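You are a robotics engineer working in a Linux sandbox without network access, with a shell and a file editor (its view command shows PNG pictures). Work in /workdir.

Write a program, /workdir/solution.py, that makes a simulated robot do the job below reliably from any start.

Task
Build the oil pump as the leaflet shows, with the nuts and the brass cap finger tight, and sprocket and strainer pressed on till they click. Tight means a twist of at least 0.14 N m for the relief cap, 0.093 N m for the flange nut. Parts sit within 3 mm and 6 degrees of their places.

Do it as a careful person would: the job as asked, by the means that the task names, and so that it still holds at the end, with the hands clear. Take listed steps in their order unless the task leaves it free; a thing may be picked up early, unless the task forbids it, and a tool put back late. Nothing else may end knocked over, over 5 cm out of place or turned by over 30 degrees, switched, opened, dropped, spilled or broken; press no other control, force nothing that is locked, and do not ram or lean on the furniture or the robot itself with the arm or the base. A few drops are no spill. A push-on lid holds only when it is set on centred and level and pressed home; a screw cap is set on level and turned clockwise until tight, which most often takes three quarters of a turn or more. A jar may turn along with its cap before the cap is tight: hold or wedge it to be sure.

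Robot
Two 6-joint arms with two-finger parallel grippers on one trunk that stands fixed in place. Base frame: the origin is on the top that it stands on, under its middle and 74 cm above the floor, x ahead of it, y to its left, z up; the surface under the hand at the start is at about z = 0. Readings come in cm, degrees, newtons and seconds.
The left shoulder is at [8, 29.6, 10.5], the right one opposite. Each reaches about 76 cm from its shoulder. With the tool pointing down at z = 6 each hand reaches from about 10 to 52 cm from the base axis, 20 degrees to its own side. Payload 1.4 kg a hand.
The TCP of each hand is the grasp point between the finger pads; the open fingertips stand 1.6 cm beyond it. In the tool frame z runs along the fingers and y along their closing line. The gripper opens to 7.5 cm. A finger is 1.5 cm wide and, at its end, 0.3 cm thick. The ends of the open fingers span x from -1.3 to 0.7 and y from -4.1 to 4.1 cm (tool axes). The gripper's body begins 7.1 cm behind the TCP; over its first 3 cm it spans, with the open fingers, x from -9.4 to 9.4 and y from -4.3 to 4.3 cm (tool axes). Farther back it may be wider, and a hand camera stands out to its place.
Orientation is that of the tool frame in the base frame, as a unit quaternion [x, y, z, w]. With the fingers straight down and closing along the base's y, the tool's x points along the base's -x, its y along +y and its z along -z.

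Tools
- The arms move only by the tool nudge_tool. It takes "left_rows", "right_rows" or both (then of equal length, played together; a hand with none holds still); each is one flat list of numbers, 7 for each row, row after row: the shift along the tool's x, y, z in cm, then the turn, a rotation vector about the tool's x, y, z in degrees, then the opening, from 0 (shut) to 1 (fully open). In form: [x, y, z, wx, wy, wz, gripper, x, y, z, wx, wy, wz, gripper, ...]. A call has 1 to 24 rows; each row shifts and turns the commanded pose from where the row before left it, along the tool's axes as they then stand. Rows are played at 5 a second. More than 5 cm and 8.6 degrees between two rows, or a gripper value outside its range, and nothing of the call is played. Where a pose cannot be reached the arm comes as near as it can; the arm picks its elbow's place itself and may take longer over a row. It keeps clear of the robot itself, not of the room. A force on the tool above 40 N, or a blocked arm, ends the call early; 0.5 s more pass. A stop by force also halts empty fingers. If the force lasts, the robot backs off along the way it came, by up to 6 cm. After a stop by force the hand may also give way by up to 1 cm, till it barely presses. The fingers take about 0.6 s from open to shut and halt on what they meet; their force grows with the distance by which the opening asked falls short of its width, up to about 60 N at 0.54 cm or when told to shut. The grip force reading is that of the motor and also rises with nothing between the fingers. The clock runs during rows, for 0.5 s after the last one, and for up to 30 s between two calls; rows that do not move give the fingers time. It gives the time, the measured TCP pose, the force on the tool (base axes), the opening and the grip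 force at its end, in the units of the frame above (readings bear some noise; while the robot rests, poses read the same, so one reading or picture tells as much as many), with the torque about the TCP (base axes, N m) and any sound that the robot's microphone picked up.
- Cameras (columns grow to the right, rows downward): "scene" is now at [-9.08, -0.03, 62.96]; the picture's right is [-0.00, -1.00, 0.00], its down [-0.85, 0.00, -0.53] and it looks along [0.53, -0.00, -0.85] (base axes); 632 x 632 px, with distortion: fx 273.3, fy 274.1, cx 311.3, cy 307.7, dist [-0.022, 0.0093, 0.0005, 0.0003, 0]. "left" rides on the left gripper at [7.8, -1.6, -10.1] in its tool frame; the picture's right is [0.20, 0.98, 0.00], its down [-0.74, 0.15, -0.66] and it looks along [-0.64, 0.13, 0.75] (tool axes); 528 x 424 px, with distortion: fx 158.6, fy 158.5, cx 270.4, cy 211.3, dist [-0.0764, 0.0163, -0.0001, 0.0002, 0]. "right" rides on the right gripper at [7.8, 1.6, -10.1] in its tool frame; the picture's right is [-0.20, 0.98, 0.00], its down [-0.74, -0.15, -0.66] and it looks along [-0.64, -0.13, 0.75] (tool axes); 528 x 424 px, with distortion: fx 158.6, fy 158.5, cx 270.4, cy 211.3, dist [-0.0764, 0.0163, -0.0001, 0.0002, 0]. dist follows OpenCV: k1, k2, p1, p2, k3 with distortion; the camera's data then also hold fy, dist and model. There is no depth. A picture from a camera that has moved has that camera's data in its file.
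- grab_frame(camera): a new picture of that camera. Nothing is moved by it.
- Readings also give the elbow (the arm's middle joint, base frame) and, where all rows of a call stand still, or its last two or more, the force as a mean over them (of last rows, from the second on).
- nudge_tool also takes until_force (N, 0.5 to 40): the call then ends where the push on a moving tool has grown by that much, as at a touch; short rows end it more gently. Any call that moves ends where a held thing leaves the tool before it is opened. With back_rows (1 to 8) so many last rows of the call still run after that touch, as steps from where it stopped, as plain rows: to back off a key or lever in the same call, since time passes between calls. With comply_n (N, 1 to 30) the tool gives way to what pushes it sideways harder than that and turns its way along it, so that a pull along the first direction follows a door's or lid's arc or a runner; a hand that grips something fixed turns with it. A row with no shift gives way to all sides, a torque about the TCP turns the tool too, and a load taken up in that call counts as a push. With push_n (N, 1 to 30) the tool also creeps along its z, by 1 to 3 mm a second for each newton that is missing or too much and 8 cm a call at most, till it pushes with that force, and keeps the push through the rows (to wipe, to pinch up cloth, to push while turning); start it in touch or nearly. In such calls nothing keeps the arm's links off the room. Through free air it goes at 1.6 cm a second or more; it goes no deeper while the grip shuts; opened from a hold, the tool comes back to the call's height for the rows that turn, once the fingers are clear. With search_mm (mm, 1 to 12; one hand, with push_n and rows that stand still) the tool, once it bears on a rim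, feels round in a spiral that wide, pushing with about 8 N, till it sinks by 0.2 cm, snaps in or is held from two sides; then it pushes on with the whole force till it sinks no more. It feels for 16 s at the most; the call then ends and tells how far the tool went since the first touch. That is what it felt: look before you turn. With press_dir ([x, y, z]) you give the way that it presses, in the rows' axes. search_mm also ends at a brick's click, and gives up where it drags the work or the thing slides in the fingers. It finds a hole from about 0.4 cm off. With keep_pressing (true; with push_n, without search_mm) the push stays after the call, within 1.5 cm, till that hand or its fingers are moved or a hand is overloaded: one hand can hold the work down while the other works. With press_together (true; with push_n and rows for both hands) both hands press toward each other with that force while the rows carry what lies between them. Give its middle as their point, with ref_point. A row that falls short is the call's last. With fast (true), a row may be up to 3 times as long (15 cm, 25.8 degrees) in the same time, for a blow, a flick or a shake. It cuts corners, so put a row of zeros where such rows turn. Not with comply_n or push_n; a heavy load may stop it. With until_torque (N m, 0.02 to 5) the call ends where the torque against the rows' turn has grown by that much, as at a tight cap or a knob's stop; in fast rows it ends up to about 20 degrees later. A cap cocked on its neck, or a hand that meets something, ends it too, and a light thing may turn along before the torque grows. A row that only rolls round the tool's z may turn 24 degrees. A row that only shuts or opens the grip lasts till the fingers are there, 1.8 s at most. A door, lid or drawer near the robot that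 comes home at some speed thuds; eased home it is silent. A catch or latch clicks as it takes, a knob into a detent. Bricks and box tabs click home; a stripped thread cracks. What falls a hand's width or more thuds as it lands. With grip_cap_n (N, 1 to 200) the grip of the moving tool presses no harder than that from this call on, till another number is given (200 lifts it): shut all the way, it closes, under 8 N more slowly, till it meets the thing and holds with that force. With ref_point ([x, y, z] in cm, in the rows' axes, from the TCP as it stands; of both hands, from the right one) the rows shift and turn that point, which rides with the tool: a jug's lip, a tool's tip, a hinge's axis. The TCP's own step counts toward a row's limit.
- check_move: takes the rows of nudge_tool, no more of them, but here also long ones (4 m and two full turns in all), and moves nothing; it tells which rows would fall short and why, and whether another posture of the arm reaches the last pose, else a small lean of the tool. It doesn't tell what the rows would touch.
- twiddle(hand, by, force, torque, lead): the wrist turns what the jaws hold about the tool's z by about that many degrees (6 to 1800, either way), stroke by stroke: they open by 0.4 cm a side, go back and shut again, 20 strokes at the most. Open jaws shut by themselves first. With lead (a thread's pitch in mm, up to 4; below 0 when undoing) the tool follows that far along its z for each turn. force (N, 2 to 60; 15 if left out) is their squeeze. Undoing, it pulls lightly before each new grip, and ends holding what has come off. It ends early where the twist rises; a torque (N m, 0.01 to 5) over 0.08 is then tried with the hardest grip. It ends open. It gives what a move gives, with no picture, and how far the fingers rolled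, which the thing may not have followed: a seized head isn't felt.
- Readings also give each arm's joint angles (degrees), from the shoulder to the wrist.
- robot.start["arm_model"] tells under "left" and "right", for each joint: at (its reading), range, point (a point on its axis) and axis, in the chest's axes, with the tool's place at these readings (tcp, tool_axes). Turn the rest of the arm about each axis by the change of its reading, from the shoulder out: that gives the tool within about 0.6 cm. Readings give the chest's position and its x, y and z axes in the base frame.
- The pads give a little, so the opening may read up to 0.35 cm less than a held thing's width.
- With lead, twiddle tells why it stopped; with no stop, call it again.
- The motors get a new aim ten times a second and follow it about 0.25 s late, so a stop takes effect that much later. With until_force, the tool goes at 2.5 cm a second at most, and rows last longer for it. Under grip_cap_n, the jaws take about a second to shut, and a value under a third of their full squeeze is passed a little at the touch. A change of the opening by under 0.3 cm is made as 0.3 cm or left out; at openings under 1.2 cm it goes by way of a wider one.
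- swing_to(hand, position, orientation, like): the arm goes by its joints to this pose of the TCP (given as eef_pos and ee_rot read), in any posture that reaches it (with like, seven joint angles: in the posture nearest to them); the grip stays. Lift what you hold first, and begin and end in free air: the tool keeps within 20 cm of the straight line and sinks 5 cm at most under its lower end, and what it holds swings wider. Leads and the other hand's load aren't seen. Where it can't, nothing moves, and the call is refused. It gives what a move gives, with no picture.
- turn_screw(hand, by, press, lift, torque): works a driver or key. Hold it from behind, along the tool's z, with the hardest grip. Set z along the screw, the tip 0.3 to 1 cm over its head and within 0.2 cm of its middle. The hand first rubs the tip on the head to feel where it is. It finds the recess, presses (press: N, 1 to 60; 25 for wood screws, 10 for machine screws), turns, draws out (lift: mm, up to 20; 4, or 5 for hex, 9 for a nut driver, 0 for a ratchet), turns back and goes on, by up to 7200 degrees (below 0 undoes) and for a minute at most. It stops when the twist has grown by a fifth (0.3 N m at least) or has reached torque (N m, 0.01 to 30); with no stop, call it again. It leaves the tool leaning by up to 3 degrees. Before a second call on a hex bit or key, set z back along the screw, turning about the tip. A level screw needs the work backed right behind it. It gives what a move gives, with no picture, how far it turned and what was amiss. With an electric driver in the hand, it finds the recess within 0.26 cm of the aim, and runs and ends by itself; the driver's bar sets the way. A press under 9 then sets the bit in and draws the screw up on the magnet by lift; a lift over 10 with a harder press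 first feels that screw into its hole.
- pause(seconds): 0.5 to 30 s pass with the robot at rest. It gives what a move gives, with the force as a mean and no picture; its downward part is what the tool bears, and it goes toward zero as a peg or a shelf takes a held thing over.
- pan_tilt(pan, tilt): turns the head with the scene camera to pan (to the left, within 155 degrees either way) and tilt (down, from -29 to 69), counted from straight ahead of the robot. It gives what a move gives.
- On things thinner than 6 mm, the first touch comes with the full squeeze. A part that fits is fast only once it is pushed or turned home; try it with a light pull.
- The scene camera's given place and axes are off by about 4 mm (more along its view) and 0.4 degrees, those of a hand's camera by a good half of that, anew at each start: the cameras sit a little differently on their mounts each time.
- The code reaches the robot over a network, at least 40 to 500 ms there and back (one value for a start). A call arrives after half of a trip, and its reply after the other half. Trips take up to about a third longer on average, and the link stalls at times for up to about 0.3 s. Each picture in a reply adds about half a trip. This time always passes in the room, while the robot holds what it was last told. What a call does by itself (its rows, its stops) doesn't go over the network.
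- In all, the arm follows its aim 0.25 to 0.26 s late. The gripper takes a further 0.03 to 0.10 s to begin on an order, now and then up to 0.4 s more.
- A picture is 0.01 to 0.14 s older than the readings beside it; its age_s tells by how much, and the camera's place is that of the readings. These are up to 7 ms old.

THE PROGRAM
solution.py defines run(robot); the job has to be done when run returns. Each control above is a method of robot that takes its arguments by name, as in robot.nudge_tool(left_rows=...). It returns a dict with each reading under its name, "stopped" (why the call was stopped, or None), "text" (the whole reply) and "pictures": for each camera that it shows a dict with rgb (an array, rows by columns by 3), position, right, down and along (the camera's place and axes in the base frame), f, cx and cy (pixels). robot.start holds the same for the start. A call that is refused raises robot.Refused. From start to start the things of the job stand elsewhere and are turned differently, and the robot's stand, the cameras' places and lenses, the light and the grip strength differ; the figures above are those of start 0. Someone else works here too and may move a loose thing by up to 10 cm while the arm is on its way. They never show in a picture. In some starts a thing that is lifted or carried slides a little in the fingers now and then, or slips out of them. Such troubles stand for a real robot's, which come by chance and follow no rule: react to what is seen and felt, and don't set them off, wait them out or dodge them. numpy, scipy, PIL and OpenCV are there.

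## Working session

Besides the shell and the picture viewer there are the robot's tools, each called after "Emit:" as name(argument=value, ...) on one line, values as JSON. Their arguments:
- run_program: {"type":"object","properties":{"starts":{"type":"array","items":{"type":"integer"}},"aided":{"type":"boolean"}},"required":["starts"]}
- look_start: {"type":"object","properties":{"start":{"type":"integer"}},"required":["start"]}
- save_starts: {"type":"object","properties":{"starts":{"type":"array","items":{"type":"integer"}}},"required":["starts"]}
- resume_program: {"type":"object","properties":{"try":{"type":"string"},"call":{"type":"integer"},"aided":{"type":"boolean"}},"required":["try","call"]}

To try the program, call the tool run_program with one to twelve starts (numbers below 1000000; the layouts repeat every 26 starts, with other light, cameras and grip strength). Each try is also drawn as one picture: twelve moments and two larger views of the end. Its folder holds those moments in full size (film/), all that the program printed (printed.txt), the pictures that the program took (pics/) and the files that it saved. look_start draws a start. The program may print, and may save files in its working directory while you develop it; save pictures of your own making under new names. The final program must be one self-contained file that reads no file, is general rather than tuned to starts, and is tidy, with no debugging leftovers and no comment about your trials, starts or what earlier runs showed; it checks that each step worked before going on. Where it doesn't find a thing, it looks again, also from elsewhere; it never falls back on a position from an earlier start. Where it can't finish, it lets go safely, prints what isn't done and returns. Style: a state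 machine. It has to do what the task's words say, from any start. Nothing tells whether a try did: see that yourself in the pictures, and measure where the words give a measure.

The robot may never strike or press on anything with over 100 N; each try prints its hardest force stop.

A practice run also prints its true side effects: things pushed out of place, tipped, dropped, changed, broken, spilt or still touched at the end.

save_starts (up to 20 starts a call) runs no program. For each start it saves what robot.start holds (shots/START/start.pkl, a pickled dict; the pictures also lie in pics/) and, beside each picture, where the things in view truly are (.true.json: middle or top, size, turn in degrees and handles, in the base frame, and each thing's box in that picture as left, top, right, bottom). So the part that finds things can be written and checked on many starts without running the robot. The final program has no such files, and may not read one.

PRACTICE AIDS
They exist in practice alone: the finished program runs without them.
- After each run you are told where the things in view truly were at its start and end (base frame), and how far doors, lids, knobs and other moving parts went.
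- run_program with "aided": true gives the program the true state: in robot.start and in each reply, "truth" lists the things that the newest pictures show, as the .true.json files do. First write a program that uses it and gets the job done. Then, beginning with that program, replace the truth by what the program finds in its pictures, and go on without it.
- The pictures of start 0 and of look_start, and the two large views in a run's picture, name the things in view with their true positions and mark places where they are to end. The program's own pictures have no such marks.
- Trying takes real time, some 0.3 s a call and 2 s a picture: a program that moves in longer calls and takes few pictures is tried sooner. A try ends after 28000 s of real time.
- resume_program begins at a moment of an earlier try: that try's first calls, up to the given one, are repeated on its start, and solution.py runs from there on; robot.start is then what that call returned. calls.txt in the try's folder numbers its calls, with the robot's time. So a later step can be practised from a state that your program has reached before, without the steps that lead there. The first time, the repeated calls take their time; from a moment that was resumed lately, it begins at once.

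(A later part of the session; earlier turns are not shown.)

View /workdir/tmp/s035.png

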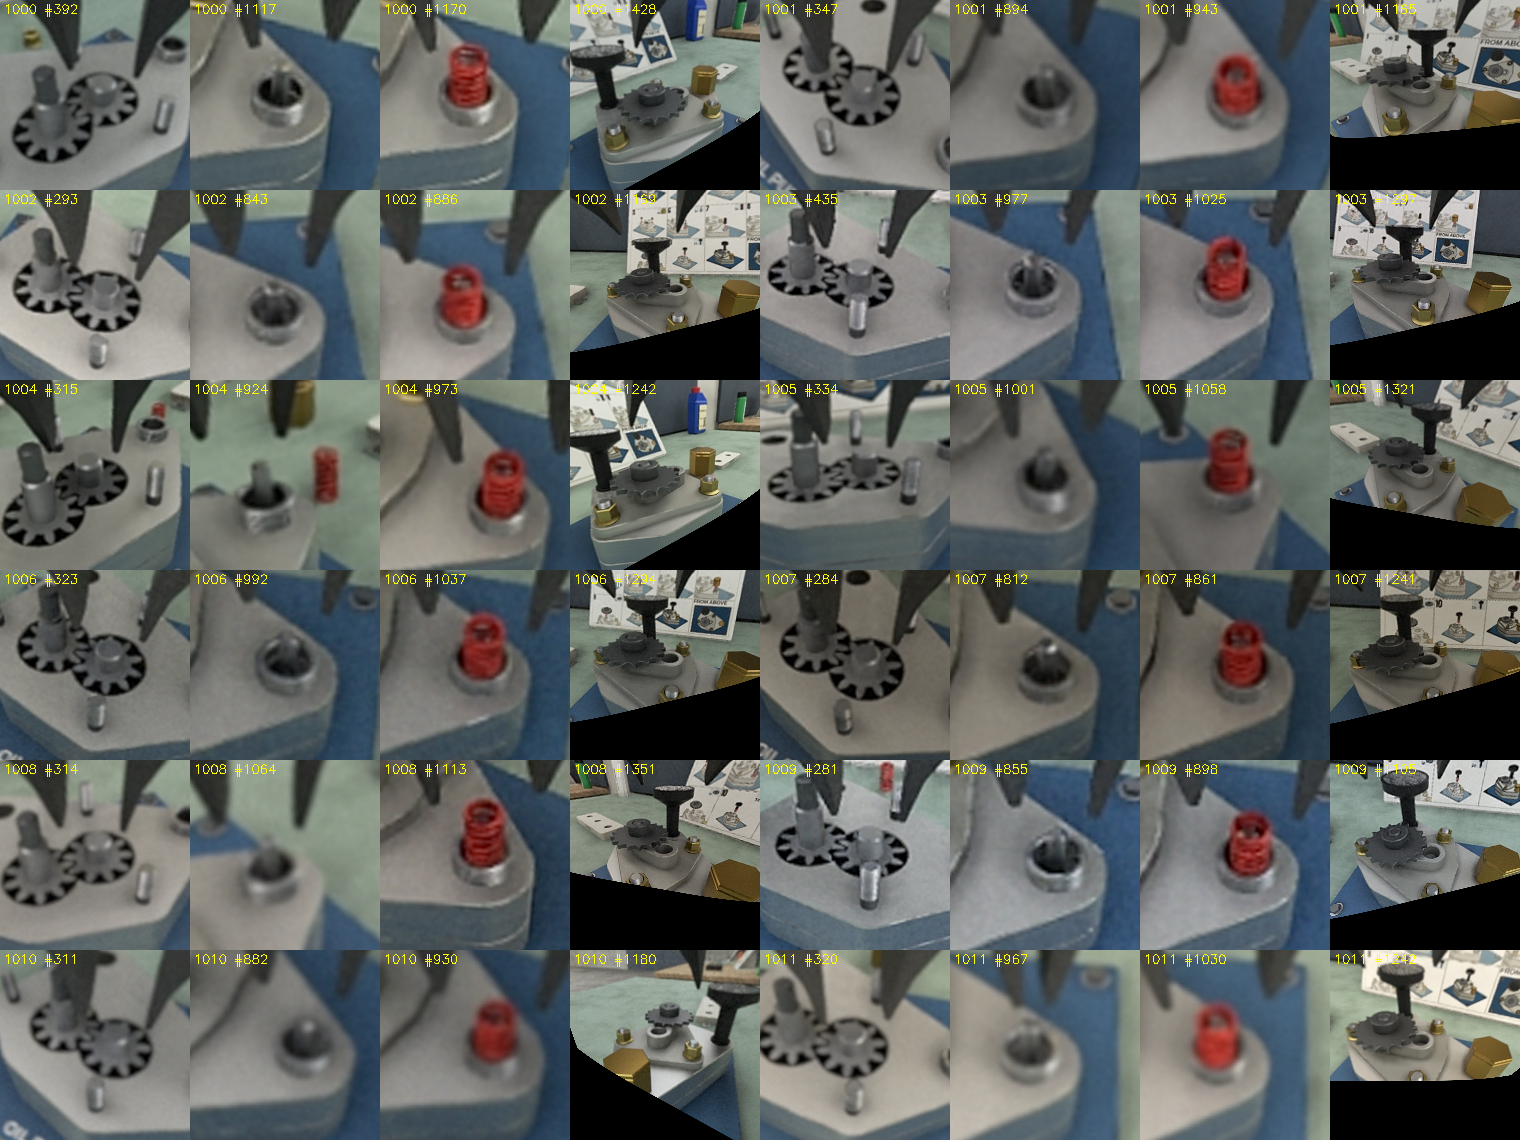

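Emit:
run_program(starts=[1012,1013,1014,1015,1016,1017,1018,1019,1020,1021,1022,1023])

```text
start 1012: the program ran to its end; ended at 1755 s after 1551 calls; force stops 0; side effects: none; picture: runs/036_start1012/film.png
truly, at the start (base frame, cm): long shaft gear middle [11.5, 16.6, 3.7], turned 174.0 degrees; short shaft gear middle [42.2, 0.4, 2.4], turned -40.0 degrees; pump cover middle [20.1, -2.6, 1.1], turned 92.0 degrees; relief piston middle [66.9, -18.6, 2.1], turned 13.0 degrees; relief spring middle [31.1, -29.3, 1.3], turned -72.0 degrees; flange nut middle [65.0, -32.8, 0.6], turned 27.0 degrees; flange nut middle [43.9, -30.3, 0.6], turned 55.0 degrees; flange nut middle [67.0, -39.6, 0.6], turned 55.0 degrees; relief cap middle [53.6, -23.1, 1.5], turned -150.0 degrees; drive sprocket middle [29.8, -13.8, 0.7], turned 116.0 degrees; oil strainer middle [45.0, 17.7, 1.6], turned 18.0 degrees; white grease can middle [25.5, 56.6, 9.7], turned -44.0 degrees; white grease can cap middle [25.5, 56.6, 18.7], turned -44.0 degrees; leaflet middle [71.5, -0.7, 13.3], turned -38.0 degrees
truly, at the end (base frame, cm): long shaft gear middle [44.2, -10.2, 4.9], turned 84.0 degrees; pump cover middle [44.5, -10.6, 5.9], turned -45.0 degrees; flange nut middle [44.5, -15.5, 6.2], turned 1.0 degrees; flange nut middle [41.6, -7.6, 6.2], turned 82.0 degrees; flange nut middle [49.4, -10.5, 6.2], turned 92.0 degrees; relief cap middle [50.3, -16.4, 6.3], turned -159.0 degrees; drive sprocket middle [44.2, -10.2, 7.8], turned 115.0 degrees; oil strainer middle [47.8, -5.4, 7.0], turned 121.0 degrees; white grease can middle [25.5, 56.6, 9.7], turned -44.0 degrees
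Setback in SET_IN: stopped in row 4 (right hand): the held thing left the tool; the commanded pose is now the measured one
The pump is built.

start 1013: the program ran to its end; ended at 1783 s after 1393 calls; force stops 0; side effects: none; picture: runs/036_start1013/film.png
truly, at the start (base frame, cm): long shaft gear middle [45.0, 26.0, 3.7], turned -137.0 degrees; short shaft gear middle [55.2, 33.6, 2.4], turned 79.0 degrees; pump cover middle [72.5, 7.7, 1.1], turned -176.0 degrees; relief piston middle [20.8, 10.0, 2.1], turned 172.0 degrees; relief spring middle [24.6, -8.6, 1.3], turned 19.0 degrees; flange nut middle [0.9, -13.4, 0.6], turned -166.0 degrees; flange nut middle [39.9, -12.0, 0.6], turned 18.0 degrees; flange nut middle [43.6, -9.0, 0.6], turned -27.0 degrees; relief cap middle [30.1, 13.7, 1.5], turned -53.0 degrees; drive sprocket middle [62.2, 38.8, 0.7], turned -133.0 degrees; oil strainer middle [45.7, -3.0, 2.1], turned 145.0 degrees; leaflet middle [52.4, -20.6, 13.3], turned -133.0 degrees; engine oil bottle middle [19.8, -62.2, 10.2], turned -134.0 degrees
truly, at the end (base frame, cm): long shaft gear middle [39.3, 5.4, 4.9], turned -165.0 degrees; pump cover middle [38.9, 5.0, 5.9], turned -135.0 degrees; relief piston middle [20.8, 10.0, 2.1], turned 172.0 degrees; relief spring middle [24.6, -8.6, 1.3], turned 19.0 degrees; flange nut middle [21.1, -1.7, 0.8], turned -97.0 degrees; flange nut middle [41.9, 7.9, 6.2], turned 20.0 degrees; flange nut middle [39.0, 0.1, 6.2], turned -28.0 degrees; relief cap middle [30.1, 13.7, 1.5], turned -53.0 degrees; drive sprocket middle [62.2, 38.8, 0.7], turned -133.0 degrees; oil strainer middle [45.7, -3.0, 2.1], turned 145.0 degrees; engine oil bottle middle [19.8, -62.2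, 10.2], turned -134.0 degrees
Setback in SET_DOWN: stopped in row 15 (right hand): the held thing left the tool; the commanded pose is now the measured one
Setback in INSPECT: there is no flange nut to be gripped where it was seen
Not done: flange nut, relief piston, relief spring, relief cap, drive sprocket, oil strainer

start 1014: the program ran to its end; ended at 1720 s after 1366 calls; force stops 0; side effects: none; picture: runs/036_start1014/film.png
truly, at the start (base frame, cm): long shaft gear middle [14.6, 24.0, 3.7], turned -78.0 degrees; short shaft gear middle [13.3, 7.3, 2.4], turned -135.0 degrees; pump cover middle [37.5, 17.2, 1.1], turned 117.0 degrees; relief piston middle [69.6, -10.8, 2.1], turned -21.0 degrees; relief spring middle [55.5, 1.4, 1.3], turned 81.0 degrees; flange nut middle [58.2, -31.9, 0.6], turned -19.0 degrees; flange nut middle [51.7, 4.5, 0.6], turned -164.0 degrees; flange nut middle [30.1, -27.9, 0.6], turned 170.0 degrees; relief cap middle [39.0, -36.0, 1.5], turned 34.0 degrees; drive sprocket middle [23.9, -20.0, 0.7], turned -66.0 degrees; oil strainer middle [30.6, -14.5, 1.6], turned -6.0 degrees; leaflet middle [61.4, 18.6, 13.3], turned -45.0 degrees
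truly, at the end (base frame, cm): long shaft gear middle [37.1, -3.1, 4.9], turned -109.0 degrees; pump cover middle [37.5, -3.5, 5.9], turned -45.0 degrees; flange nut middle [34.5, -0.6, 6.2], turned 31.0 degrees; flange nut middle [42.4, -3.5, 6.2], turned -165.0 degrees; flange nut middle [37.4, -8.4, 6.2], turned -164.0 degrees; relief cap middle [43.3, -9.3, 6.3], turned 70.0 degrees; drive sprocket middle [37.1, -3.1, 7.8], turned -40.0 degrees; oil strainer middle [40.7, 1.7, 7.0], turned -121.0 degrees; leaflet middle [61.4, 18.6, 13.3], turned -45.0 degrees; white grease can middle [18.4, 63.6, 9.7], turned -44.0 degrees
Setback in INSPECT: there is no relief piston to be gripped where it was seen
Setback in INSPECT: there is no relief piston to be gripped where it was seen
The pump is built.

start 1015: the program ran to its end; ended at 2919 s after 2195 calls; force stops 0; side effects: none; picture: runs/036_start1015/film.png
truly, at the start (base frame, cm): long shaft gear middle [44.3, 28.4, 3.7], turned 141.0 degrees; short shaft gear middle [43.7, 39.7, 2.4], turned -168.0 degrees; pump cover middle [31.3, 22.6, 1.1], turned 113.0 degrees; relief piston middle [30.6, 10.3, 2.1], turned 84.0 degrees; relief spring middle [43.4, 1.3, 1.3], turned -78.0 degrees; flange nut middle [28.1, -21.4, 0.6], turned 66.0 degrees; flange nut middle [30.8, -0.9, 0.6], turned 85.0 degrees; flange nut middle [44.4, -4.9, 0.6], turned 163.0 degrees; relief cap middle [34.3, -17.4, 1.5], turned 73.0 degrees; drive sprocket middle [65.4, 39.5, 0.7], turned -50.0 degrees; oil strainer middle [60.5, 9.9, 1.6], turned -29.0 degrees; engine oil bottle middle [30.4, -51.6, 10.2], turned -134.0 degrees; leaflet middle [62.9, -12.3, 13.3], turned -128.0 degrees
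truly, at the end (base frame, cm): long shaft gear middle [49.9, 16.0, 4.9], turned 37.0 degrees; short shaft gear middle [47.7, 13.7, 3.6], turned 176.0 degrees; pump cover middle [49.5, 15.6, 5.9], turned -136.0 degrees; flange nut middle [52.5, 18.5, 6.2], turned 115.0 degrees; flange nut middle [44.6, 15.6, 6.2], turned 73.0 degrees; flange nut middle [49.6, 10.7, 6.2], turned 161.0 degrees; relief cap middle [43.7, 9.8, 6.3], turned 90.0 degrees; drive sprocket middle [49.9, 16.0, 7.8], turned -71.0 degrees; oil strainer middle [54.7, 12.3, 7.0], turned 69.0 degrees; engine oil bottle middle [30.4, -51.6, 10.2], turned -134.0 degrees
Setback in SET_IN: stopped in row 6 (left hand): the held thing left the tool; the commanded pose is now the measured one
Setback in TAKE: the grip on the long shaft gear reads 1.31 cm instead of 1.0 cm
Setback in TAKE: the grip on the long shaft gear reads 1.31 cm instead of 1.0 cm
Setback in SET_IN: stopped in row 4 (left hand): the held thing left the tool; the commanded pose is now the measured one
Setback in INSPECT: there is no relief piston to be gripped where it was seen
Setback in INSPECT: there is no relief piston to be gripped where it was seen
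Setback in INSPECT: there is no relief piston to be gripped where it was seen
Setback in INSPECT: there is no relief piston to be gripped where it was seen
The pump is built.

start 1016: the program ran to its end; ended at 1268 s after 1124 calls; force stops 0; side effects: none; picture: runs/036_start1016/film.png
truly, at the start (base frame, cm): long shaft gear middle [62.7, 13.5, 3.7], turned 51.0 degrees; short shaft gear middle [49.8, -3.2, 2.4], turned 22.0 degrees; pump cover middle [47.6, 28.7, 1.1], turned -80.0 degrees; relief piston middle [21.0, -8.7, 2.1], turned -157.0 degrees; relief spring middle [26.2, 8.7, 1.3], turned -29.0 degrees; flange nut middle [11.2, -11.7, 0.6], turned -165.0 degrees; flange nut middle [33.1, -20.1, 0.6], turned 93.0 degrees; flange nut middle [36.5, -13.1, 0.6], turned 10.0 degrees; relief cap middle [34.4, -2.5, 1.5], turned -142.0 degrees; drive sprocket middle [25.9, 17.4, 0.7], turned 150.0 degrees; oil strainer middle [55.6, 43.4, 1.6], turned 58.0 degrees; leaflet middle [63.0, -14.5, 13.3], turned -131.0 degrees; engine oil bottle middle [23.3, -58.7, 10.2], turned -134.0 degrees
truly, at the end (base frame, cm): pump cover middle [42.4, 8.5, 5.9], turned -135.0 degrees; flange nut middle [45.4, 11.5, 6.2], turned -102.0 degrees; flange nut middle [37.5, 8.6, 6.2], turned 121.0 degrees; flange nut middle [42.5, 3.6, 6.2], turned 3.0 degrees; relief cap middle [36.6, 2.7, 6.3], turned 171.0 degrees; drive sprocket middle [42.8, 8.9, 7.8], turned 151.0 degrees; oil strainer middle [47.7, 5.2, 7.0], turned -84.0 degrees; engine oil bottle middle [23.3, -58.7, 10.2], turned -134.0 degrees; leaflet middle [63.0, -14.5, 13.3], turned -131.0 degrees
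The pump is built.

start 1017: the program ran to its end; ended at 1342 s after 1202 calls; force stops 0; side effects: none; picture: runs/036_start1017/film.png
truly, at the start (base frame, cm): long shaft gear middle [49.3, 2.9, 3.7], turned -45.0 degrees; short shaft gear middle [27.2, 40.6, 2.4], turned -40.0 degrees; pump cover middle [26.3, 14.6, 1.1], turned 173.0 degrees; relief piston middle [17.2, 7.4, 2.1], turned -85.0 degrees; relief spring middle [43.9, 1.8, 1.3], turned 49.0 degrees; flange nut middle [52.4, -37.7, 0.6], turned 74.0 degrees; flange nut middle [48.5, -3.6, 0.6], turned 26.0 degrees; flange nut middle [2.6, -16.7, 0.6], turned 14.0 degrees; relief cap middle [32.5, -16.2, 1.5], turned 160.0 degrees; drive sprocket middle [12.9, 19.8, 0.7], turned -69.0 degrees; oil strainer middle [24.9, -8.4, 2.0], turned 20.0 degrees; leaflet middle [64.0, -1.2, 13.3], turned -89.0 degrees; engine oil bottle middle [68.0, -60.0, 10.2], turned -89.0 degrees; white grease can middle [68.0, 62.0, 9.7], turned -89.0 degrees; white grease can cap middle [68.0, 62.0, 18.7], turned -89.0 degrees
truly, at the end (base frame, cm): long shaft gear middle [34.0, 1.6, 4.9], turned -51.0 degrees; pump cover middle [34.0, 1.1, 5.9], turned -90.0 degrees; flange nut middle [37.5, -2.4, 6.2], turned 89.0 degrees; flange nut middle [34.0, 5.2, 6.2], turned 48.0 degrees; flange nut middle [30.5, -2.4, 6.2], turned 36.0 degrees; relief cap middle [34.0, -7.2, 6.3], turned 140.0 degrees; drive sprocket middle [34.0, 1.6, 7.8], turned -126.0 degrees; oil strainer middle [40.0, 2.4, 7.0], turned -133.0 degrees
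Setback in TAKE: stopped in row 3 (left hand): the held thing left the tool; the commanded pose is now the measured one
Setback in SCREW: the flange nut is not on its thread
The pump is built.

start 1018: the program ran to its end; ended at 1315 s after 1062 calls; force stops 0; side effects: none; picture: runs/036_start1018/film.png
truly, at the start (base frame, cm): long shaft gear middle [49.5, 51.1, 3.7], turned 104.0 degrees; short shaft gear middle [19.5, 37.4, 2.4], turned 118.0 degrees; pump cover middle [32.2, 61.7, 1.1], turned -41.0 degrees; relief piston middle [32.4, 1.5, 2.1], turned 100.0 degrees; relief spring middle [29.0, 9.2, 1.3], turned 85.0 degrees; flange nut middle [22.5, 29.4, 0.6], turned -74.0 degrees; flange nut middle [56.7, 24.9, 0.6], turned -127.0 degrees; flange nut middle [50.7, 14.3, 0.6], turned 132.0 degrees; relief cap middle [17.8, 9.5, 1.5], turned 90.0 degrees; drive sprocket middle [41.6, 49.1, 0.8], turned -122.0 degrees; oil strainer middle [53.1, 39.9, 1.6], turned -26.0 degrees; engine oil bottle middle [73.0, -25.0, 10.2], turned -89.0 degrees
truly, at the end (base frame, cm): long shaft gear middle [39.0, 36.6, 4.9], turned 87.0 degrees; short shaft gear middle [39.0, 33.4, 3.6], turned 75.0 degrees; pump cover middle [39.0, 36.1, 5.9], turned -90.0 degrees; flange nut middle [35.5, 32.6, 6.2], turned -120.0 degrees; flange nut middle [39.0, 40.2, 6.2], turned -104.0 degrees; flange nut middle [42.5, 32.6, 6.2], turned 121.0 degrees; relief cap middle [39.0, 27.8, 6.3], turned 135.0 degrees; drive sprocket middle [39.0, 36.6, 7.8], turned -140.0 degrees; oil strainer middle [45.0, 37.4, 7.0], turned -138.0 degrees
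The pump is built.

start 1019: the program ran to its end; ended at 1692 s after 1236 calls; force stops 0; side effects: none; picture: runs/036_start1019/film.png
truly, at the start (base frame, cm): long shaft gear middle [24.0, 29.6, 3.7], turned -173.0 degrees; short shaft gear middle [34.3, 22.9, 2.4], turned -34.0 degrees; pump cover middle [17.2, -3.8, 1.1], turned -3.0 degrees; relief piston middle [38.8, -9.6, 2.1], turned 21.0 degrees; relief spring middle [31.5, -39.0, 1.3], turned 174.0 degrees; flange nut middle [26.3, -12.6, 0.6], turned -72.0 degrees; flange nut middle [20.4, -16.5, 0.6], turned -150.0 degrees; flange nut middle [20.4, -23.5, 0.6], turned 163.0 degrees; relief cap middle [21.9, -29.7, 1.5], turned 11.0 degrees; drive sprocket middle [32.1, 37.6, 0.7], turned 127.0 degrees; oil strainer middle [49.3, 26.2, 1.6], turned -147.0 degrees; leaflet middle [70.1, 6.9, 13.3], turned -87.0 degrees; engine oil bottle middle [73.0, -55.0, 10.2], turned -89.0 degrees
truly, at the end (base frame, cm): long shaft gear middle [39.0, 6.6, 4.9], turned 129.0 degrees; pump cover middle [39.0, 6.0, 5.9], turned -90.0 degrees; flange nut middle [35.5, 2.6, 6.2], turned -60.0 degrees; flange nut middle [42.5, 2.6, 6.2], turned -100.0 degrees; flange nut middle [39.0, 10.2, 6.2], turned -160.0 degrees; relief cap middle [39.0, -2.2, 6.3], turned 52.0 degrees; drive sprocket middle [39.0, 6.6, 7.8], turned 85.0 degrees; oil strainer middle [45.0, 7.4, 7.0], turned 149.0 degrees
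Setback in SET_DOWN: stopped in row 9 (left hand): the held thing left the tool; the commanded pose is now the measured one
The pump is built.

start 1020: the program ran to its end; ended at 1661 s after 1326 calls; force stops 0; side effects: none; picture: runs/036_start1020/film.png
truly, at the start (base frame, cm): long shaft gear middle [30.1, 34.1, 3.7], turned -143.0 degrees; short shaft gear middle [40.3, 10.0, 2.4], turned 151.0 degrees; pump cover middle [28.6, 12.8, 1.1], turned -113.0 degrees; relief piston middle [48.2, -38.5, 2.1], turned -7.0 degrees; relief spring middle [21.1, -17.7, 1.3], turned 42.0 degrees; flange nut middle [27.0, -8.5, 0.6], turned 60.0 degrees; flange nut middle [29.4, -16.4, 0.6], turned -111.0 degrees; flange nut middle [26.2, -1.2, 0.6], turned -133.0 degrees; relief cap middle [47.9, -21.4, 1.5], turned -79.0 degrees; drive sprocket middle [52.2, 17.2, 0.7], turned -87.0 degrees; oil strainer middle [52.5, -1.6, 1.6], turned 178.0 degrees; leaflet middle [70.1, -1.1, 13.3], turned -91.0 degrees; white grease can middle [73.0, 57.0, 9.7], turned -89.0 degrees; white grease can cap middle [73.0, 57.0, 18.7], turned -89.0 degrees
truly, at the end (base frame, cm): long shaft gear middle [39.0, -3.4, 4.9], turned 150.0 degrees; pump cover middle [39.0, -4.0, 5.9], turned -91.0 degrees; flange nut middle [42.5, -7.4, 6.2], turned 15.0 degrees; flange nut middle [35.5, -7.4, 6.2], turned -104.0 degrees; flange nut middle [39.0, 0.2, 6.2], turned -131.0 degrees; relief cap middle [39.0, -12.2, 6.3], turned -101.0 degrees; drive sprocket middle [39.0, -3.4, 7.8], turned -110.0 degrees; oil strainer middle [45.0, -2.6, 7.0], turned 109.0 degrees
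Setback in SET_IN: stopped in row 5 (right hand): the held thing left the tool; the commanded pose is now the measured one
Setback in INSPECT: there is no relief piston to be gripped where it was seen
The pump is built.

start 1021: the program ran to its end; ended at 1899 s after 1580 calls; force stops 0; side effects: none; picture: runs/036_start1021/film.png
truly, at the start (base frame, cm): long shaft gear middle [20.2, 9.7, 3.7], turned 51.0 degrees; short shaft gear middle [52.6, -11.7, 2.4], turned -82.0 degrees; pump cover middle [51.2, 27.6, 1.1], turned -139.0 degrees; relief piston middle [35.2, -29.4, 2.1], turned 64.0 degrees; relief spring middle [23.5, -34.7, 1.3], turned -104.0 degrees; flange nut middle [16.0, -5.4, 0.6], turned -59.0 degrees; flange nut middle [41.4, -30.3, 0.6], turned -43.0 degrees; flange nut middle [26.4, -17.4, 0.6], turned -87.0 degrees; relief cap middle [42.4, -55.7, 1.5], turned -29.0 degrees; drive sprocket middle [34.0, 10.9, 0.7], turned 101.0 degrees; oil strainer middle [32.1, 23.0, 1.6], turned -12.0 degrees; leaflet middle [67.1, -12.1, 13.3], turned -89.0 degrees; white grease can middle [73.0, 47.0, 9.7], turned -89.0 degrees; white grease can cap middle [73.0, 47.0, 18.7], turned -89.0 degrees
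truly, at the end (base frame, cm): long shaft gear middle [39.0, -13.4, 4.9], turned 21.0 degrees; pump cover middle [39.0, -14.0, 5.9], turned -90.0 degrees; flange nut middle [42.5, -17.4, 6.2], turned -116.0 degrees; flange nut middle [39.0, -9.8, 6.2], turned -27.0 degrees; flange nut middle [35.5, -17.4, 6.2], turned -104.0 degrees; relief cap middle [39.0, -22.2, 6.3], turned -74.0 degrees; drive sprocket middle [39.0, -13.4, 7.8], turned 80.0 degrees; oil strainer middle [45.0, -12.6, 7.0], turned 121.0 degrees
Setback in TAKE: the flange nut is no longer where it was seen
Setback in INSPECT: there is no flange nut to be gripped where it was seen
Setback in SET_IN: stopped in row 4 (right hand): the held thing left the tool; the commanded pose is now the measured one
Setback in TAKE: the right arm is too short
The pump is built.

start 1022: the program ran to its end; ended at 1570 s after 1165 calls; force stops 0; side effects: none; picture: runs/036_start1022/film.png
truly, at the start (base frame, cm): long shaft gear middle [51.7, 39.9, 3.7], turned 145.0 degrees; short shaft gear middle [52.9, 25.7, 2.4], turned 27.0 degrees; pump cover middle [26.6, 7.8, 1.1], turned -131.0 degrees; relief piston middle [51.1, 6.1, 2.1], turned -69.0 degrees; relief spring middle [21.4, -20.6, 1.3], turned 13.0 degrees; flange nut middle [30.9, -8.8, 0.6], turned 29.0 degrees; flange nut middle [23.2, -9.1, 0.6], turned 111.0 degrees; flange nut middle [38.0, -18.4, 0.6], turned -159.0 degrees; relief cap middle [21.6, -28.3, 1.5], turned -148.0 degrees; drive sprocket middle [31.8, 26.1, 0.7], turned 77.0 degrees; oil strainer middle [41.3, 42.4, 1.6], turned 126.0 degrees; leaflet middle [69.7, -3.0, 13.3], turned -87.0 degrees; engine oil bottle middle [73.0, -55.0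, 10.2], turned -89.0 degrees
truly, at the end (base frame, cm): long shaft gear middle [39.0, 6.6, 4.9], turned 94.0 degrees; pump cover middle [39.0, 6.0, 5.9], turned -90.0 degrees; flange nut middle [42.5, 2.6, 6.2], turned 19.0 degrees; flange nut middle [35.5, 2.6, 6.2], turned 136.0 degrees; flange nut middle [39.0, 10.2, 6.2], turned -161.0 degrees; relief cap middle [39.0, -2.2, 6.3], turned -94.0 degrees; drive sprocket middle [39.0, 6.6, 7.8], turned 45.0 degrees; oil strainer middle [45.0, 7.4, 7.0], turned -162.0 degrees
The pump is built.

start 1023: the program ran to its end; ended at 1296 s after 1087 calls; force stops 0; side effects: none; picture: runs/036_start1023/film.png
truly, at the start (base frame, cm): long shaft gear middle [27.4, -9.5, 3.7], turned 69.0 degrees; short shaft gear middle [25.7, 4.1, 2.4], turned 139.0 degrees; pump cover middle [51.6, 10.8, 1.1], turned -1.0 degrees; relief piston middle [50.8, -37.9, 2.1], turned -83.0 degrees; relief spring middle [53.8, -22.4, 1.3], turned 45.0 degrees; flange nut middle [38.7, 9.7, 0.6], turned -137.0 degrees; flange nut middle [16.5, -17.0, 0.6], turned -81.0 degrees; flange nut middle [26.6, -2.8, 0.6], turned -14.0 degrees; relief cap middle [34.0, -19.0, 1.5], turned 154.0 degrees; drive sprocket middle [26.5, 29.0, 0.7], turned -145.0 degrees; oil strainer middle [37.3, 22.2, 2.5], turned 172.0 degrees; leaflet middle [68.7, -6.5, 13.3], turned -89.0 degrees; white grease can middle [73.0, 57.0, 9.7], turned -89.0 degrees; white grease can cap middle [73.0, 57.0, 18.7], turned -89.0 degrees
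truly, at the end (base frame, cm): pump cover middle [39.0, -3.9, 5.9], turned -90.0 degrees; flange nut middle [42.5, -7.4, 6.2], turned -149.0 degrees; flange nut middle [35.5, -7.4, 6.2], turned -40.0 degrees; flange nut middle [39.0, 0.2, 6.2], turned -26.0 degrees; relief cap middle [39.0, -12.2, 6.3], turned -153.0 degrees; drive sprocket middle [39.0, -3.4, 7.8], turned 156.0 degrees; oil strainer middle [45.0, -2.6, 7.0], turned -136.0 degrees
The pump is built.
```

```bash
cd /workdir && cat runs/036_start1013/printed.txt && ls runs/036_start1013 && ls runs/036_start1013/pics | wc -l && tail -130 runs/036_start1013/calls.txt | cut -c1-140; ls src; cat mk.sh; wc -l src/*
```

```text
Setback in SET_DOWN: stopped in row 15 (right hand): the held thing left the tool; the commanded pose is now the measured one
Setback in INSPECT: there is no flange nut to be gripped where it was seen
Not done: flange nut, relief piston, relief spring, relief cap, drive sprocket, oil strainer
calls.txt
film
film.png
pics
printed.txt
solution.py
406
1264 1604.6 s nudge_tool
1265 1604.8 s check_move
1266 1610.2 s nudge_tool
1267 1610.2 s grab_frame
1268 1611.2 s nudge_tool
1269 1612.2 s nudge_tool
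1270 1613.0 s nudge_tool
1271 1613.9 s nudge_tool
1272 1614.7 s nudge_tool
1273 1615.5 s nudge_tool
1274 1616.3 s nudge_tool
1275 1617.1 s nudge_tool
1276 1618.1 s nudge_tool
1277 1619.5 s nudge_tool
1278 1619.6 s check_move
1279 1624.2 s nudge_tool
1280 1625.3 s pan_tilt
1281 1625.3 s grab_frame
1282 1626.7 s nudge_tool
1283 1626.8 s check_move
1284 1629.3 s nudge_tool
1285 1630.2 s swing_to
1286 1630.3 s grab_frame
1287 1630.5 s check_move
1288 1632.5 s nudge_tool
1289 1633.3 s swing_to
1290 1633.5 s grab_frame
1291 1643.2 s check_move
1292 1645.8 s nudge_tool
1293 1646.8 s nudge_tool
1294 1646.9 s check_move
1295 1650.9 s nudge_tool
1296 1651.7 s swing_to
1297 1651.7 s grab_frame
1298 1652.1 s check_move
1299 1653.9 s nudge_tool
1300 1654.7 s swing_to
1301 1654.7 s grab_frame
1302 1662.6 s nudge_tool
1303 1662.7 s check_move
1304 1662.8 s check_move
1305 1665.6 s nudge_tool
1306 1666.4 s swing_to
1307 1666.5 s grab_frame
1308 1667.8 s nudge_tool
1309 1667.9 s grab_frame
1310 1668.9 s nudge_tool
1311 1669.7 s nudge_tool
1312 1670.5 s nudge_tool
1313 1671.3 s nudge_tool
1314 1672.7 s nudge_tool
1315 1673.9 s nudge_tool
1316 1674.0 s check_move
1317 1677.2 s nudge_tool
1318 1677.3 s grab_frame
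1319 1678.3 s nudge_tool
1320 1679.1 s nudge_tool
1321 1679.9 s nudge_tool
1322 1680.7 s nudge_tool
1323 1681.5 s nudge_tool
1324 1682.3 s nudge_tool
1325 1683.1 s nudge_tool
1326 1683.8 s nudge_tool
1327 1684.6 s nudge_tool
1328 1685.4 s nudge_tool
1329 1686.2 s nudge_tool
1330 1687.6 s nudge_tool
1331 1687.7 s check_move
1332 1692.1 s nudge_tool
1333 1693.2 s pan_tilt
1334 1693.3 s grab_frame
1335 1703.3 s nudge_tool
1336 1703.4 s check_move
1337 1704.5 s nudge_tool
1338 1704.6 s check_move
1339 1708.6 s nudge_tool
1340 1709.4 s swing_to
1341 1709.5 s grab_frame
1342 1709.8 s check_move
1343 1711.7 s nudge_tool
1344 1712.5 s swing_to
1345 1712.6 s grab_frame
1346 1717.2 s nudge_tool
1347 1717.3 s check_move
1348 1717.5 s check_move
1349 1719.7 s nudge_tool
1350 1720.5 s swing_to
1351 1720.5 s grab_frame
1352 1722.2 s nudge_tool
1353 1723.4 s nudge_tool
1354 1724.5 s nudge_tool
1355 1725.3 s nudge_tool
1356 1728.9 s nudge_tool
1357 1729.7 s nudge_tool
1358 1731.0 s nudge_tool
1359 1731.1 s check_move
1360 1735.7 s nudge_tool
1361 1736.8 s pan_tilt
1362 1736.9 s grab_frame
1363 1738.4 s nudge_tool
1364 1738.5 s check_move
1365 1742.5 s nudge_tool
1366 1743.3 s swing_to
1367 1743.4 s grab_frame
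1368 1743.9 s check_move
1369 1745.7 s nudge_tool
1370 1746.5 s swing_to
1371 1746.6 s grab_frame
1372 1747.8 s check_move
1373 1751.6 s nudge_tool
1374 1751.8 s check_move
1375 1753.9 s nudge_tool
1376 1754.7 s swing_to
1377 1754.8 s grab_frame
1378 1765.8 s nudge_tool
1379 1765.9 s check_move
1380 1767.1 s nudge_tool
1381 1767.2 s check_move
1382 1771.8 s nudge_tool
1383 1772.5 s swing_to
1384 1772.6 s grab_frame
1385 1773.0 s check_move
1386 1774.8 s nudge_tool
1387 1775.8 s swing_to
1388 1775.9 s grab_frame
1389 1777.1 s nudge_tool
1390 1777.9 s nudge_tool
1391 1779.2 s nudge_tool
1392 1779.4 s check_move
1393 1782.7 s nudge_tool
explore_base.py
p1_geom.py
p2_solid.py
p30_models.py
p35_kinds.py
p4_view.py
p5_find.py
p6_arm.py
p7_bench.py
p8_plan.py
p90_lookout.py
p91_hands.py
p92_job.py
x_survey.py
#!/bin/bash
# mk.sh extra-files... : builds solution.py from src/p*.py plus dev files
cd /workdir
python3 - "$@" <<'P'
import sys,glob
s='\n\n\n'.join(open(f).read().strip('\n') for f in sorted(glob.glob('src/p[0-9]*.py'))+sys.argv[1:])+'\n'
open('solution.py','w').write(s); compile(s,'solution.py','exec'); print(s.count('\n'),'lines')
P
    66 src/explore_base.py
   134 src/p1_geom.py
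   167 src/p2_solid.py
   214 src/p30_models.py
   122 src/p35_kinds.py
   267 src/p4_view.py
   236 src/p5_find.py
   267 src/p6_arm.py
   153 src/p7_bench.py
   241 src/p8_plan.py
   156 src/p90_lookout.py
   333 src/p91_hands.py
   230 src/p92_job.py
    79 src/x_survey.py
  2665 total
```

View /workdir/runs/036_start1013/film.png

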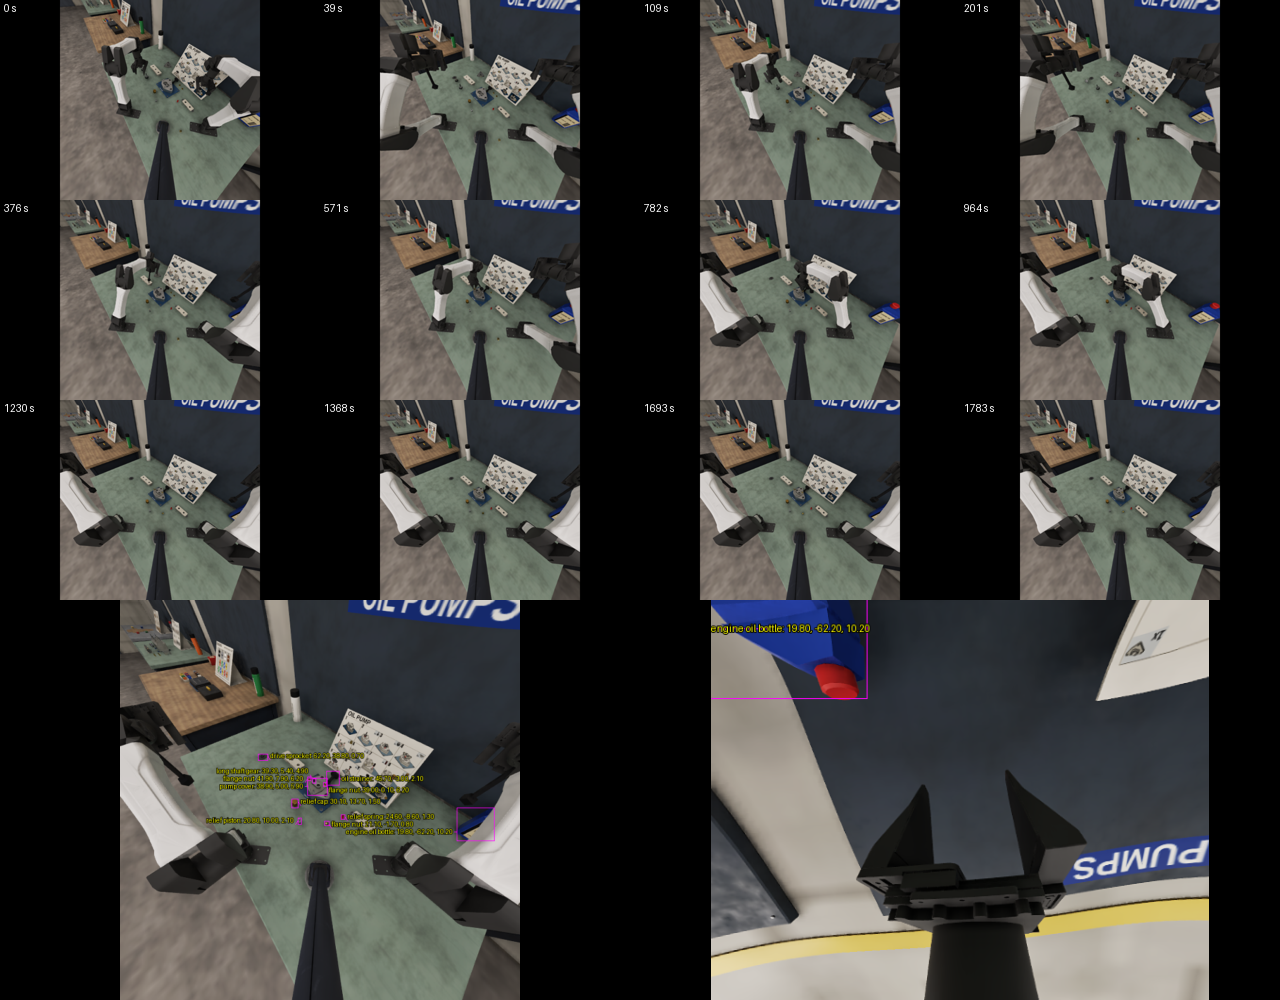

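```bash
cd /workdir && cat src/p92_job.py src/p90_lookout.py
```

```text
# ---------------------------------------------------------------------------
# The state machine
# ---------------------------------------------------------------------------

SETBACKS_ALLOWED, GRASPS_TRIED = 12, 8


class State(Enum):
    GET_READY = auto()
    SEARCH = auto()
    INSPECT = auto()
    SLIDE = auto()
    TAKE = auto()
    SET_DOWN = auto()
    SET_IN = auto()
    PRESS = auto()
    LET_GO = auto()
    SCREW = auto()
    CHECK = auto()
    REGRIP = auto()
    RECOVER = auto()
    FINISH = auto()
    DONE = auto()


class Job:
    """Each state has a method of its name that does its work and gives the next state."""

    def __init__(self, robot):
        readings = dict(robot.start)
        self.robot = robot
        self.bench = Bench([Arm(robot, readings, name) for name in SIDE])
        self.lookout = Lookout(robot, self.bench)
        self.fitter = Fitter(self.bench, self.lookout)
        self.to_do = list(STEPS)
        self.thing = self.grasp = self.taken_from = self.seat = None
        self.proven = self.felt_for = False

    def run(self):
        state = State.GET_READY
        while state is not State.DONE and self.bench.setbacks < 2 * SETBACKS_ALLOWED:
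            try:
                state = getattr(self, state.name.lower())()
            except Exception as trouble:
                print(f"Setback in {state.name}: {trouble}")
                self.bench.setbacks += 1
                state = State.RECOVER
        for arm in self.bench.arms:
            if arm.load:
                self.fitter.let_down(arm)
        print("Not done: " + ", ".join(step.kind.name for step in self.to_do) if self.to_do else "The pump is built.")

    @property
    def step(self):
        return self.to_do[0]

    @property
    def arm(self):
        return self.grasp.arm

    def seats(self):
        """The poses in which the step's part may end."""
        body, headings = self.bench.body.pose, np.array(ALL_ROUND)
        if self.step.kind is LID:
            headings = np.zeros(1)
        elif self.step.kind is SHORT:
            mate = next(thing for thing in self.bench.fixed if thing.kind is LONG)
            headings = np.arange(SHORT.period / 2, 360, SHORT.period) - bearing((inverse(body) @ mate.pose)[:3, 0])
        return body @ shift(*self.step.place, self.step.home) @ turn_z(headings)

    def kinds_to_do(self):
        return [step.kind for step in self.to_do]

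    def planners(self, things):
        """Yields things, each with a way to choose a grasp for some arms: to its seat, or to a better place."""
        for sure, choose, thing in itertools.product((True, False), (choose_grasp, choose_relay), things):
            if not (sure and choose is choose_relay and self.bench.setbacks > SETBACKS_ALLOWED / 2):
                yield thing, partial(choose, self.bench, thing, Errand(self.seats(), self.step.stations, sure))
        for thing in things:
            yield thing, partial(choose_slide, self.bench, thing)

    def plan(self, things, arms):
        """The first plan that works out for any of the things that is of the step's kind."""
        things = [thing for thing in things if thing.kind is self.step.kind]
        for arm in arms:
            arm.shunned = []
        for thing, choose in self.planners(things):
            for grasp in itertools.islice(iter(partial(choose, arms), None), GRASPS_TRIED):
                grasp.arm.opening = grasp.opening
                if self.bench.has_way(grasp.arm, thing.pose @ grasp.tool):
                    return thing, grasp
                grasp.arm.shunned.append(grasp.arm.joints_at(thing.pose @ grasp.tool))
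        return None, None

    def is_in_seat(self):
        """Whether the part in the hand is deep in its seat or, if it has just slipped out, may have dropped in."""
        foot = self.arm.load_pose[:3, 3]
        height = self.step.deep if self.arm.width > EMPTY_GRIP else self.step.clear + 2 * HOVER
        return foot[2] < height and length((foot - self.seats()[0, :3, 3])[:2]) < ON_AXIS

    def get_ready(self):
        for arm in self.bench.arms:
            heading = turn_z(arm.joints[0] * arm.side)
            over_bench = shift(*arm_root(arm.side)[:2], 13) @ heading @ shift(17, 0, 0) @ turn_y(5) @ POINTING_DOWN
            arm.follow([joints_for(arm.side, over_bench)])
            arm.renew_aim()
            arm.find_camera()
            arm.follow([np.r_[arm.aim[0], DRAWN_IN[1:]], PARKED])
        self.lookout.find_fixtures()
        for arm in self.bench.arms:
            self.lookout.walk_round_body(arm)
        return State.SEARCH

    def search(self):
        if self.lookout.in_doubt([self.step.kind]):
            self.lookout.search(self.kinds_to_do())
        if self.lookout.missing([self.step.kind]):
            self.bench.setbacks += SETBACKS_ALLOWED // 3
            raise Setback(f"the {self.step.kind.name} is not to be found")
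        return State.INSPECT

    def inspect(self):
        things = sorted((thing for thing in self.bench.loose if thing.kind is self.step.kind),
                        key=lambda thing: -thing.support)
        first = self.bench.setbacks // 3 % len(things)
        things = things[first:] + things[:first]
        arms = self.lookout.keenest(things[0].middle, self.bench.arms) if self.bench.setbacks % 2 else self.bench.arms
        thing, grasp = self.plan(things, arms)
        arm, parts = self.lookout.inspect((thing or things[0]).middle, [grasp.arm] if grasp else self.bench.arms,
                                          self.kinds_to_do())
        self.thing, self.grasp = self.plan(parts, [arm] if arm else [])
        if self.grasp is None:
            raise Setback(f"there is no {self.step.kind.name} to be gripped where it was seen")
        return State.TAKE if self.grasp.width else State.SLIDE

    def slide(self):
        self.fitter.slide(self.thing, self.grasp)
        self.bench.setbacks += 1
        return State.SEARCH

    def take(self):
        self.taken_from = self.thing.pose
        self.fitter.take(self.thing, self.grasp)
        for_seat = length(self.grasp.target[:3, 3] - self.seats()[0, :3, 3]) < 0.1
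        return State.SET_IN if for_seat else State.SET_DOWN

    def set_down(self):
        self.fitter.set_down(self.grasp)
        self.bench.setbacks += 1
        return State.SEARCH if self.bench.setbacks <= SETBACKS_ALLOWED else State.FINISH

    def set_in(self):
        self.seat, self.proven, self.felt_for = self.grasp.target, False, False
        self.fitter.set_in(self.arm, self.step, self.seat)
        return State.PRESS if self.step.clicks and not self.arm.heard_click else State.LET_GO

    def press(self):
        self.fitter.push(self.arm, self.step, self.step.force)
        return State.LET_GO

    def let_go(self):
        self.proven |= self.step.clicks and self.arm.heard_click
        self.arm.relax()
        left = straying(self.seat, self.arm.load_pose)
        self.thing.pose = self.seat @ shift(0, 0, max(left[2], 0)) @ turn_z(left[5])
        self.bench.fixed.append(self.thing)
        self.fitter.let_go(self.arm, self.thing, self.grasp.width)
        return State.SCREW if self.step.pitch else State.CHECK

    def screw(self):
        self.felt_for = True
        self.grasp = self.fitter.screw(self.step, self.thing, self.seat)
        self.proven = True
        return State.CHECK

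    def check(self):
        """A step is done when its part is down on its seat and has clicked, is tight, or else is seen or felt there."""
        step, found = self.step, self.fitter.look_over(self.arm, self.thing, self.seat)
        if self.felt_for and not self.proven and not (found and found.support > PLAIN_SUPPORT):
            self.lookout.search(self.kinds_to_do())
            if step.kind not in self.lookout.missing(self.kinds_to_do()):
                self.bench.fixed.remove(self.thing)
                raise Setback(f"the {step.kind.name} has come off its seat")
        if found:
            seen = straying(self.seat, found.pose)
            self.thing.pose = self.seat @ shift(0, 0, max(seen[2], 0)) @ turn_z(seen[5])
            self.proven |= not (step.pitch or step.clicks)
        if self.thing.pose[2, 3] > step.home + HEIGHT_TOLERANCE or not self.proven:
            self.bench.setbacks += 2
            if self.bench.setbacks > SETBACKS_ALLOWED:
                return State.FINISH
            return State.SCREW if step.pitch else State.REGRIP
        self.thing.pose[2, 3] = step.home
        self.to_do.pop(0)
        self.thing, self.bench.setbacks = None, 0
        return State.SEARCH if self.to_do else State.FINISH

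    def regrip(self):
        self.felt_for = True
        self.grasp = self.fitter.regrip(self.thing)
        self.proven |= not self.step.clicks
        self.arm.heard_click = False
        return State.PRESS

    def recover(self):
        if self.bench.body is None:
            return State.GET_READY if self.bench.setbacks < 3 else State.DONE
        for arm in self.bench.arms:
            if arm.load and self.is_in_seat():
                return State.LET_GO
            if not arm.is_parked:
                arm.relax()
                if arm.load is None or arm.width < EMPTY_GRIP:
                    arm.load = None
                    arm.set_opening(arm.width + 1.0)
                self.fitter.draw_back(arm)
            if arm.load:
                self.grasp.target = choose_place(self.bench, self.grasp, self.taken_from)
                return State.SET_DOWN
        if not self.to_do or self.bench.setbacks > SETBACKS_ALLOWED:
            return State.FINISH
        return State.CHECK if self.thing in self.bench.fixed else State.SEARCH

    def finish(self):
        self.bench.park()
        return State.DONE


def run(robot):
    Job(robot).run()
# ---------------------------------------------------------------------------
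# Looking: from the head for leads, then from a hand to tell what lies there
# ---------------------------------------------------------------------------

HEAD_TILT = 54
MOST_VIEWS = 4
RACKS = ((LARGE_RACK, shift(-26.06, 4.06, 0)), (SMALL_RACK, shift(26.0, 4.3, 0)))


class Lookout:
    def __init__(self, robot, bench):
        self.robot, self.bench = robot, bench
        self.leads, self.visited, self.puzzles = [], [], []

    def overview(self, pan):
        self.robot.pan_tilt(pan=pan, tilt=HEAD_TILT)
        view = View(self.robot.grab_frame(camera="scene")["pictures"]["scene"])
        for arm in self.bench.arms:
            view.leave_out(*arm.balls_at(arm.joints, FULL_OPENING))
        return view

    def find_fixtures(self):
        """Finds the pump body, the racks that flank it and the leaflet, with the arms swung aside if need be."""
        bench = self.bench
        for swing, pan in itertools.product((0, -35, 30), (20, -20, 55)):
            for arm in bench.arms:
                arm.follow([PARKED + (swing, 0, 0, 0, 0, 0)])
            body = find_body(self.overview(pan))
            view = self.overview(pan if body is None else bearing(body[:3, 3]))
            body = find_body(view)
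            leaflet = None if body is None else find_leaflet(view, body)
            if leaflet is not None:
                bench.body = Thing(BODY, body)
                bench.fixed += [bench.body, Thing(LEAFLET, leaflet, leeway=0.7)]
                bench.fixed += [Thing(rack, body @ pose, leeway=0.2) for rack, pose in RACKS]
                bench.bounds.append(Thing(BACK_WALL, body))
                return
        raise Setback("the pump body and the leaflet are not to be seen")

    def look(self, arm, bearings_within=28.0):
        """A view from a hand, which takes its bearings from the pump body if that is near."""
        view, body = arm.look(), self.bench.body
        if length(view.eye - body.middle) < bearings_within:
            carried = [(arm.load.solid, arm.load_pose)] if arm.load else []
            arm.take_bearings(view, body.pose, self.bench.shapes(body) + carried)
        return view

    def face(self, point, arms, used=()):
        """Brings a hand's camera before a point; gives its arm, or None if no arm gets there."""
        for arm, tool in itertools.islice(viewpoints(self.bench, point, arms, used), 0, 12, 4):
            arm.opening = FULL_OPENING
            try:
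                self.bench.travel(arm, tool)
                return arm
            except NoWay:
                continue
        return None

    def walk_round_body(self, arm):
        """Lets an arm take its bearings from three sides."""
        eyes = []
        while len(eyes) < 3 and self.face(self.bench.body.middle, [arm], eyes):
            eyes.append(self.look(arm, np.inf).eye)

    def fixtures(self):
        return [thing.shape for thing in self.bench.fixed + self.bench.feet]

    def note_leads(self, view, reach):
        """Notes the places of blobs that no known thing explains; gives the mask of what is hidden."""
        known = [thing.shape for thing in self.bench.loose]
        unseen = blind_spots(view, self.fixtures(), 0.6) | hidden_by(view, known, 1.2)
        self.leads += [place for _, place in blobs(view, unseen)
                       if self.bench.in_workplace(place) and length(place - view.eye) < reach]
        return unseen

    def keenest(self, place, arms):
        """Those of the arms whose cameras have least often left it in doubt what lies at a place."""
        doubts = Counter(arm for spot, arm in self.puzzles if length((spot - place)[:2]) < INSPECTED_RADIUS)
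        return [arm for arm in arms if doubts[arm] == min(doubts[other] for other in arms)]

    def inspect(self, place, arms, kinds):
        """Finds out anew what lies at a place. Gives the arm that looked, and the parts."""
        self.visited.append(place)
        arm = self.face(place, self.keenest(place, arms)) or self.face(place, arms)
        if arm is None:
            return None, []
        view, parts = self.look(arm), []
        self.refit_racks(view, place)
        if blob_at(view, blind_spots(view, self.fixtures(), 0.3), place) is not None:
            parts = self.make_out(arm, [view], place, [kind for kind in KINDS if kind in kinds])
            if not any(part.certain for part in parts):
                self.puzzles.append((place, arm))
        self.bench.loose = parts + [thing for thing in self.bench.loose if length((thing.middle - place)[:2]) > 2
                                    and all(length(thing.middle - part.middle) > 2.2 for part in parts)]
        self.note_leads(view, 35)
        return arm, parts

    def make_out(self, arm, views, place, kinds):
        """Looks from a second side, and from more while in doubt, to tell the parts at a place."""
        findings = []
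        for turn_ in range(MOST_VIEWS):
            if turn_ != 1 and self.face(place, [arm], [view.eye for view in views]):
                views.append(self.look(arm))
            first = turn_ % len(views)
            parts = find_parts(views[first:] + views[:first], place, kinds, self.fixtures())
            findings += [parts] * bool(parts)
            telling = parts[:1] + [part for part in parts if part.kind in GEARS]
            if (parts and all(part.certain for part in telling)) or (turn_ and not findings):
                return parts
        return findings[-1]

    def refit_racks(self, view, place):
        for thing in self.bench.fixed:
            if thing.solid in (LARGE_RACK, SMALL_RACK) and length(thing.middle - place) < thing.solid.radius + 8:
                found = best_fit(thing.solid, [thing.pose], view, (0.5, 0.5, 0.02, 0.02, 0.02, 0.7),
                                 others=self.bench.shapes(thing), tries=1000)
                if found.support > 0.5 and found.count > 60:
                    thing.pose = found.pose

    def missing(self, kinds, certain=False):
        """Those of the kinds, some of which may be listed more than once, that are not known to lie about."""
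        return Counter(kinds) - Counter(thing.kind for thing in self.bench.loose if thing.certain >= certain)

    def in_doubt(self, kinds):
        """Whether a part of these kinds may lie elsewhere than it is thought to."""
        return self.missing(kinds, certain=True) or self.bench.setbacks > 3

    def follow_leads(self, kinds):
        while self.in_doubt(kinds):
            self.leads = [lead for lead in self.leads
                          if all(length((lead - place)[:2]) > 2.5 for place in self.visited)
                          and all(length((lead - thing.middle)[:2]) > max(2.0, thing.solid.radius * 0.7)
                                  for thing in self.bench.loose)]
            if not self.leads:
                return
            last = self.visited[-1] if self.visited else self.bench.body.middle
            self.inspect(min(self.leads, key=lambda lead: length(lead - last)), self.bench.arms, kinds)

    def search(self, kinds):
        """Follows up all leads, and then looks over the whole workplace, till parts of these kinds are known."""
        bench = self.bench
        bench.park()
        self.leads, self.visited = [], []
        view = self.overview(bearing(bench.body.middle))
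        unseen = self.note_leads(view, np.inf)
        self.follow_leads(kinds)
        grid = np.column_stack(combinations(np.arange(-48, 49, 16), (-26, -12, 2, 16), [PART_LEVEL]))
        grid = apply(bench.body.pose, grid)
        hidden = view.sample(view.project(grid), cv2.blur(unseen.astype(np.float32), (41, 41)))
        sweep = list(grid[np.argsort(-hidden)])
        too_many = Counter(thing.kind for thing in bench.loose) - Counter(kinds)
        for thing in sorted(bench.loose, key=lambda thing: -thing.support):
            sweep.insert(0 if thing.kind in too_many else 10, thing.middle)
        while sweep and self.missing(kinds):
            self.inspect(sweep.pop(0), bench.arms, kinds)
            self.follow_leads(kinds)
```

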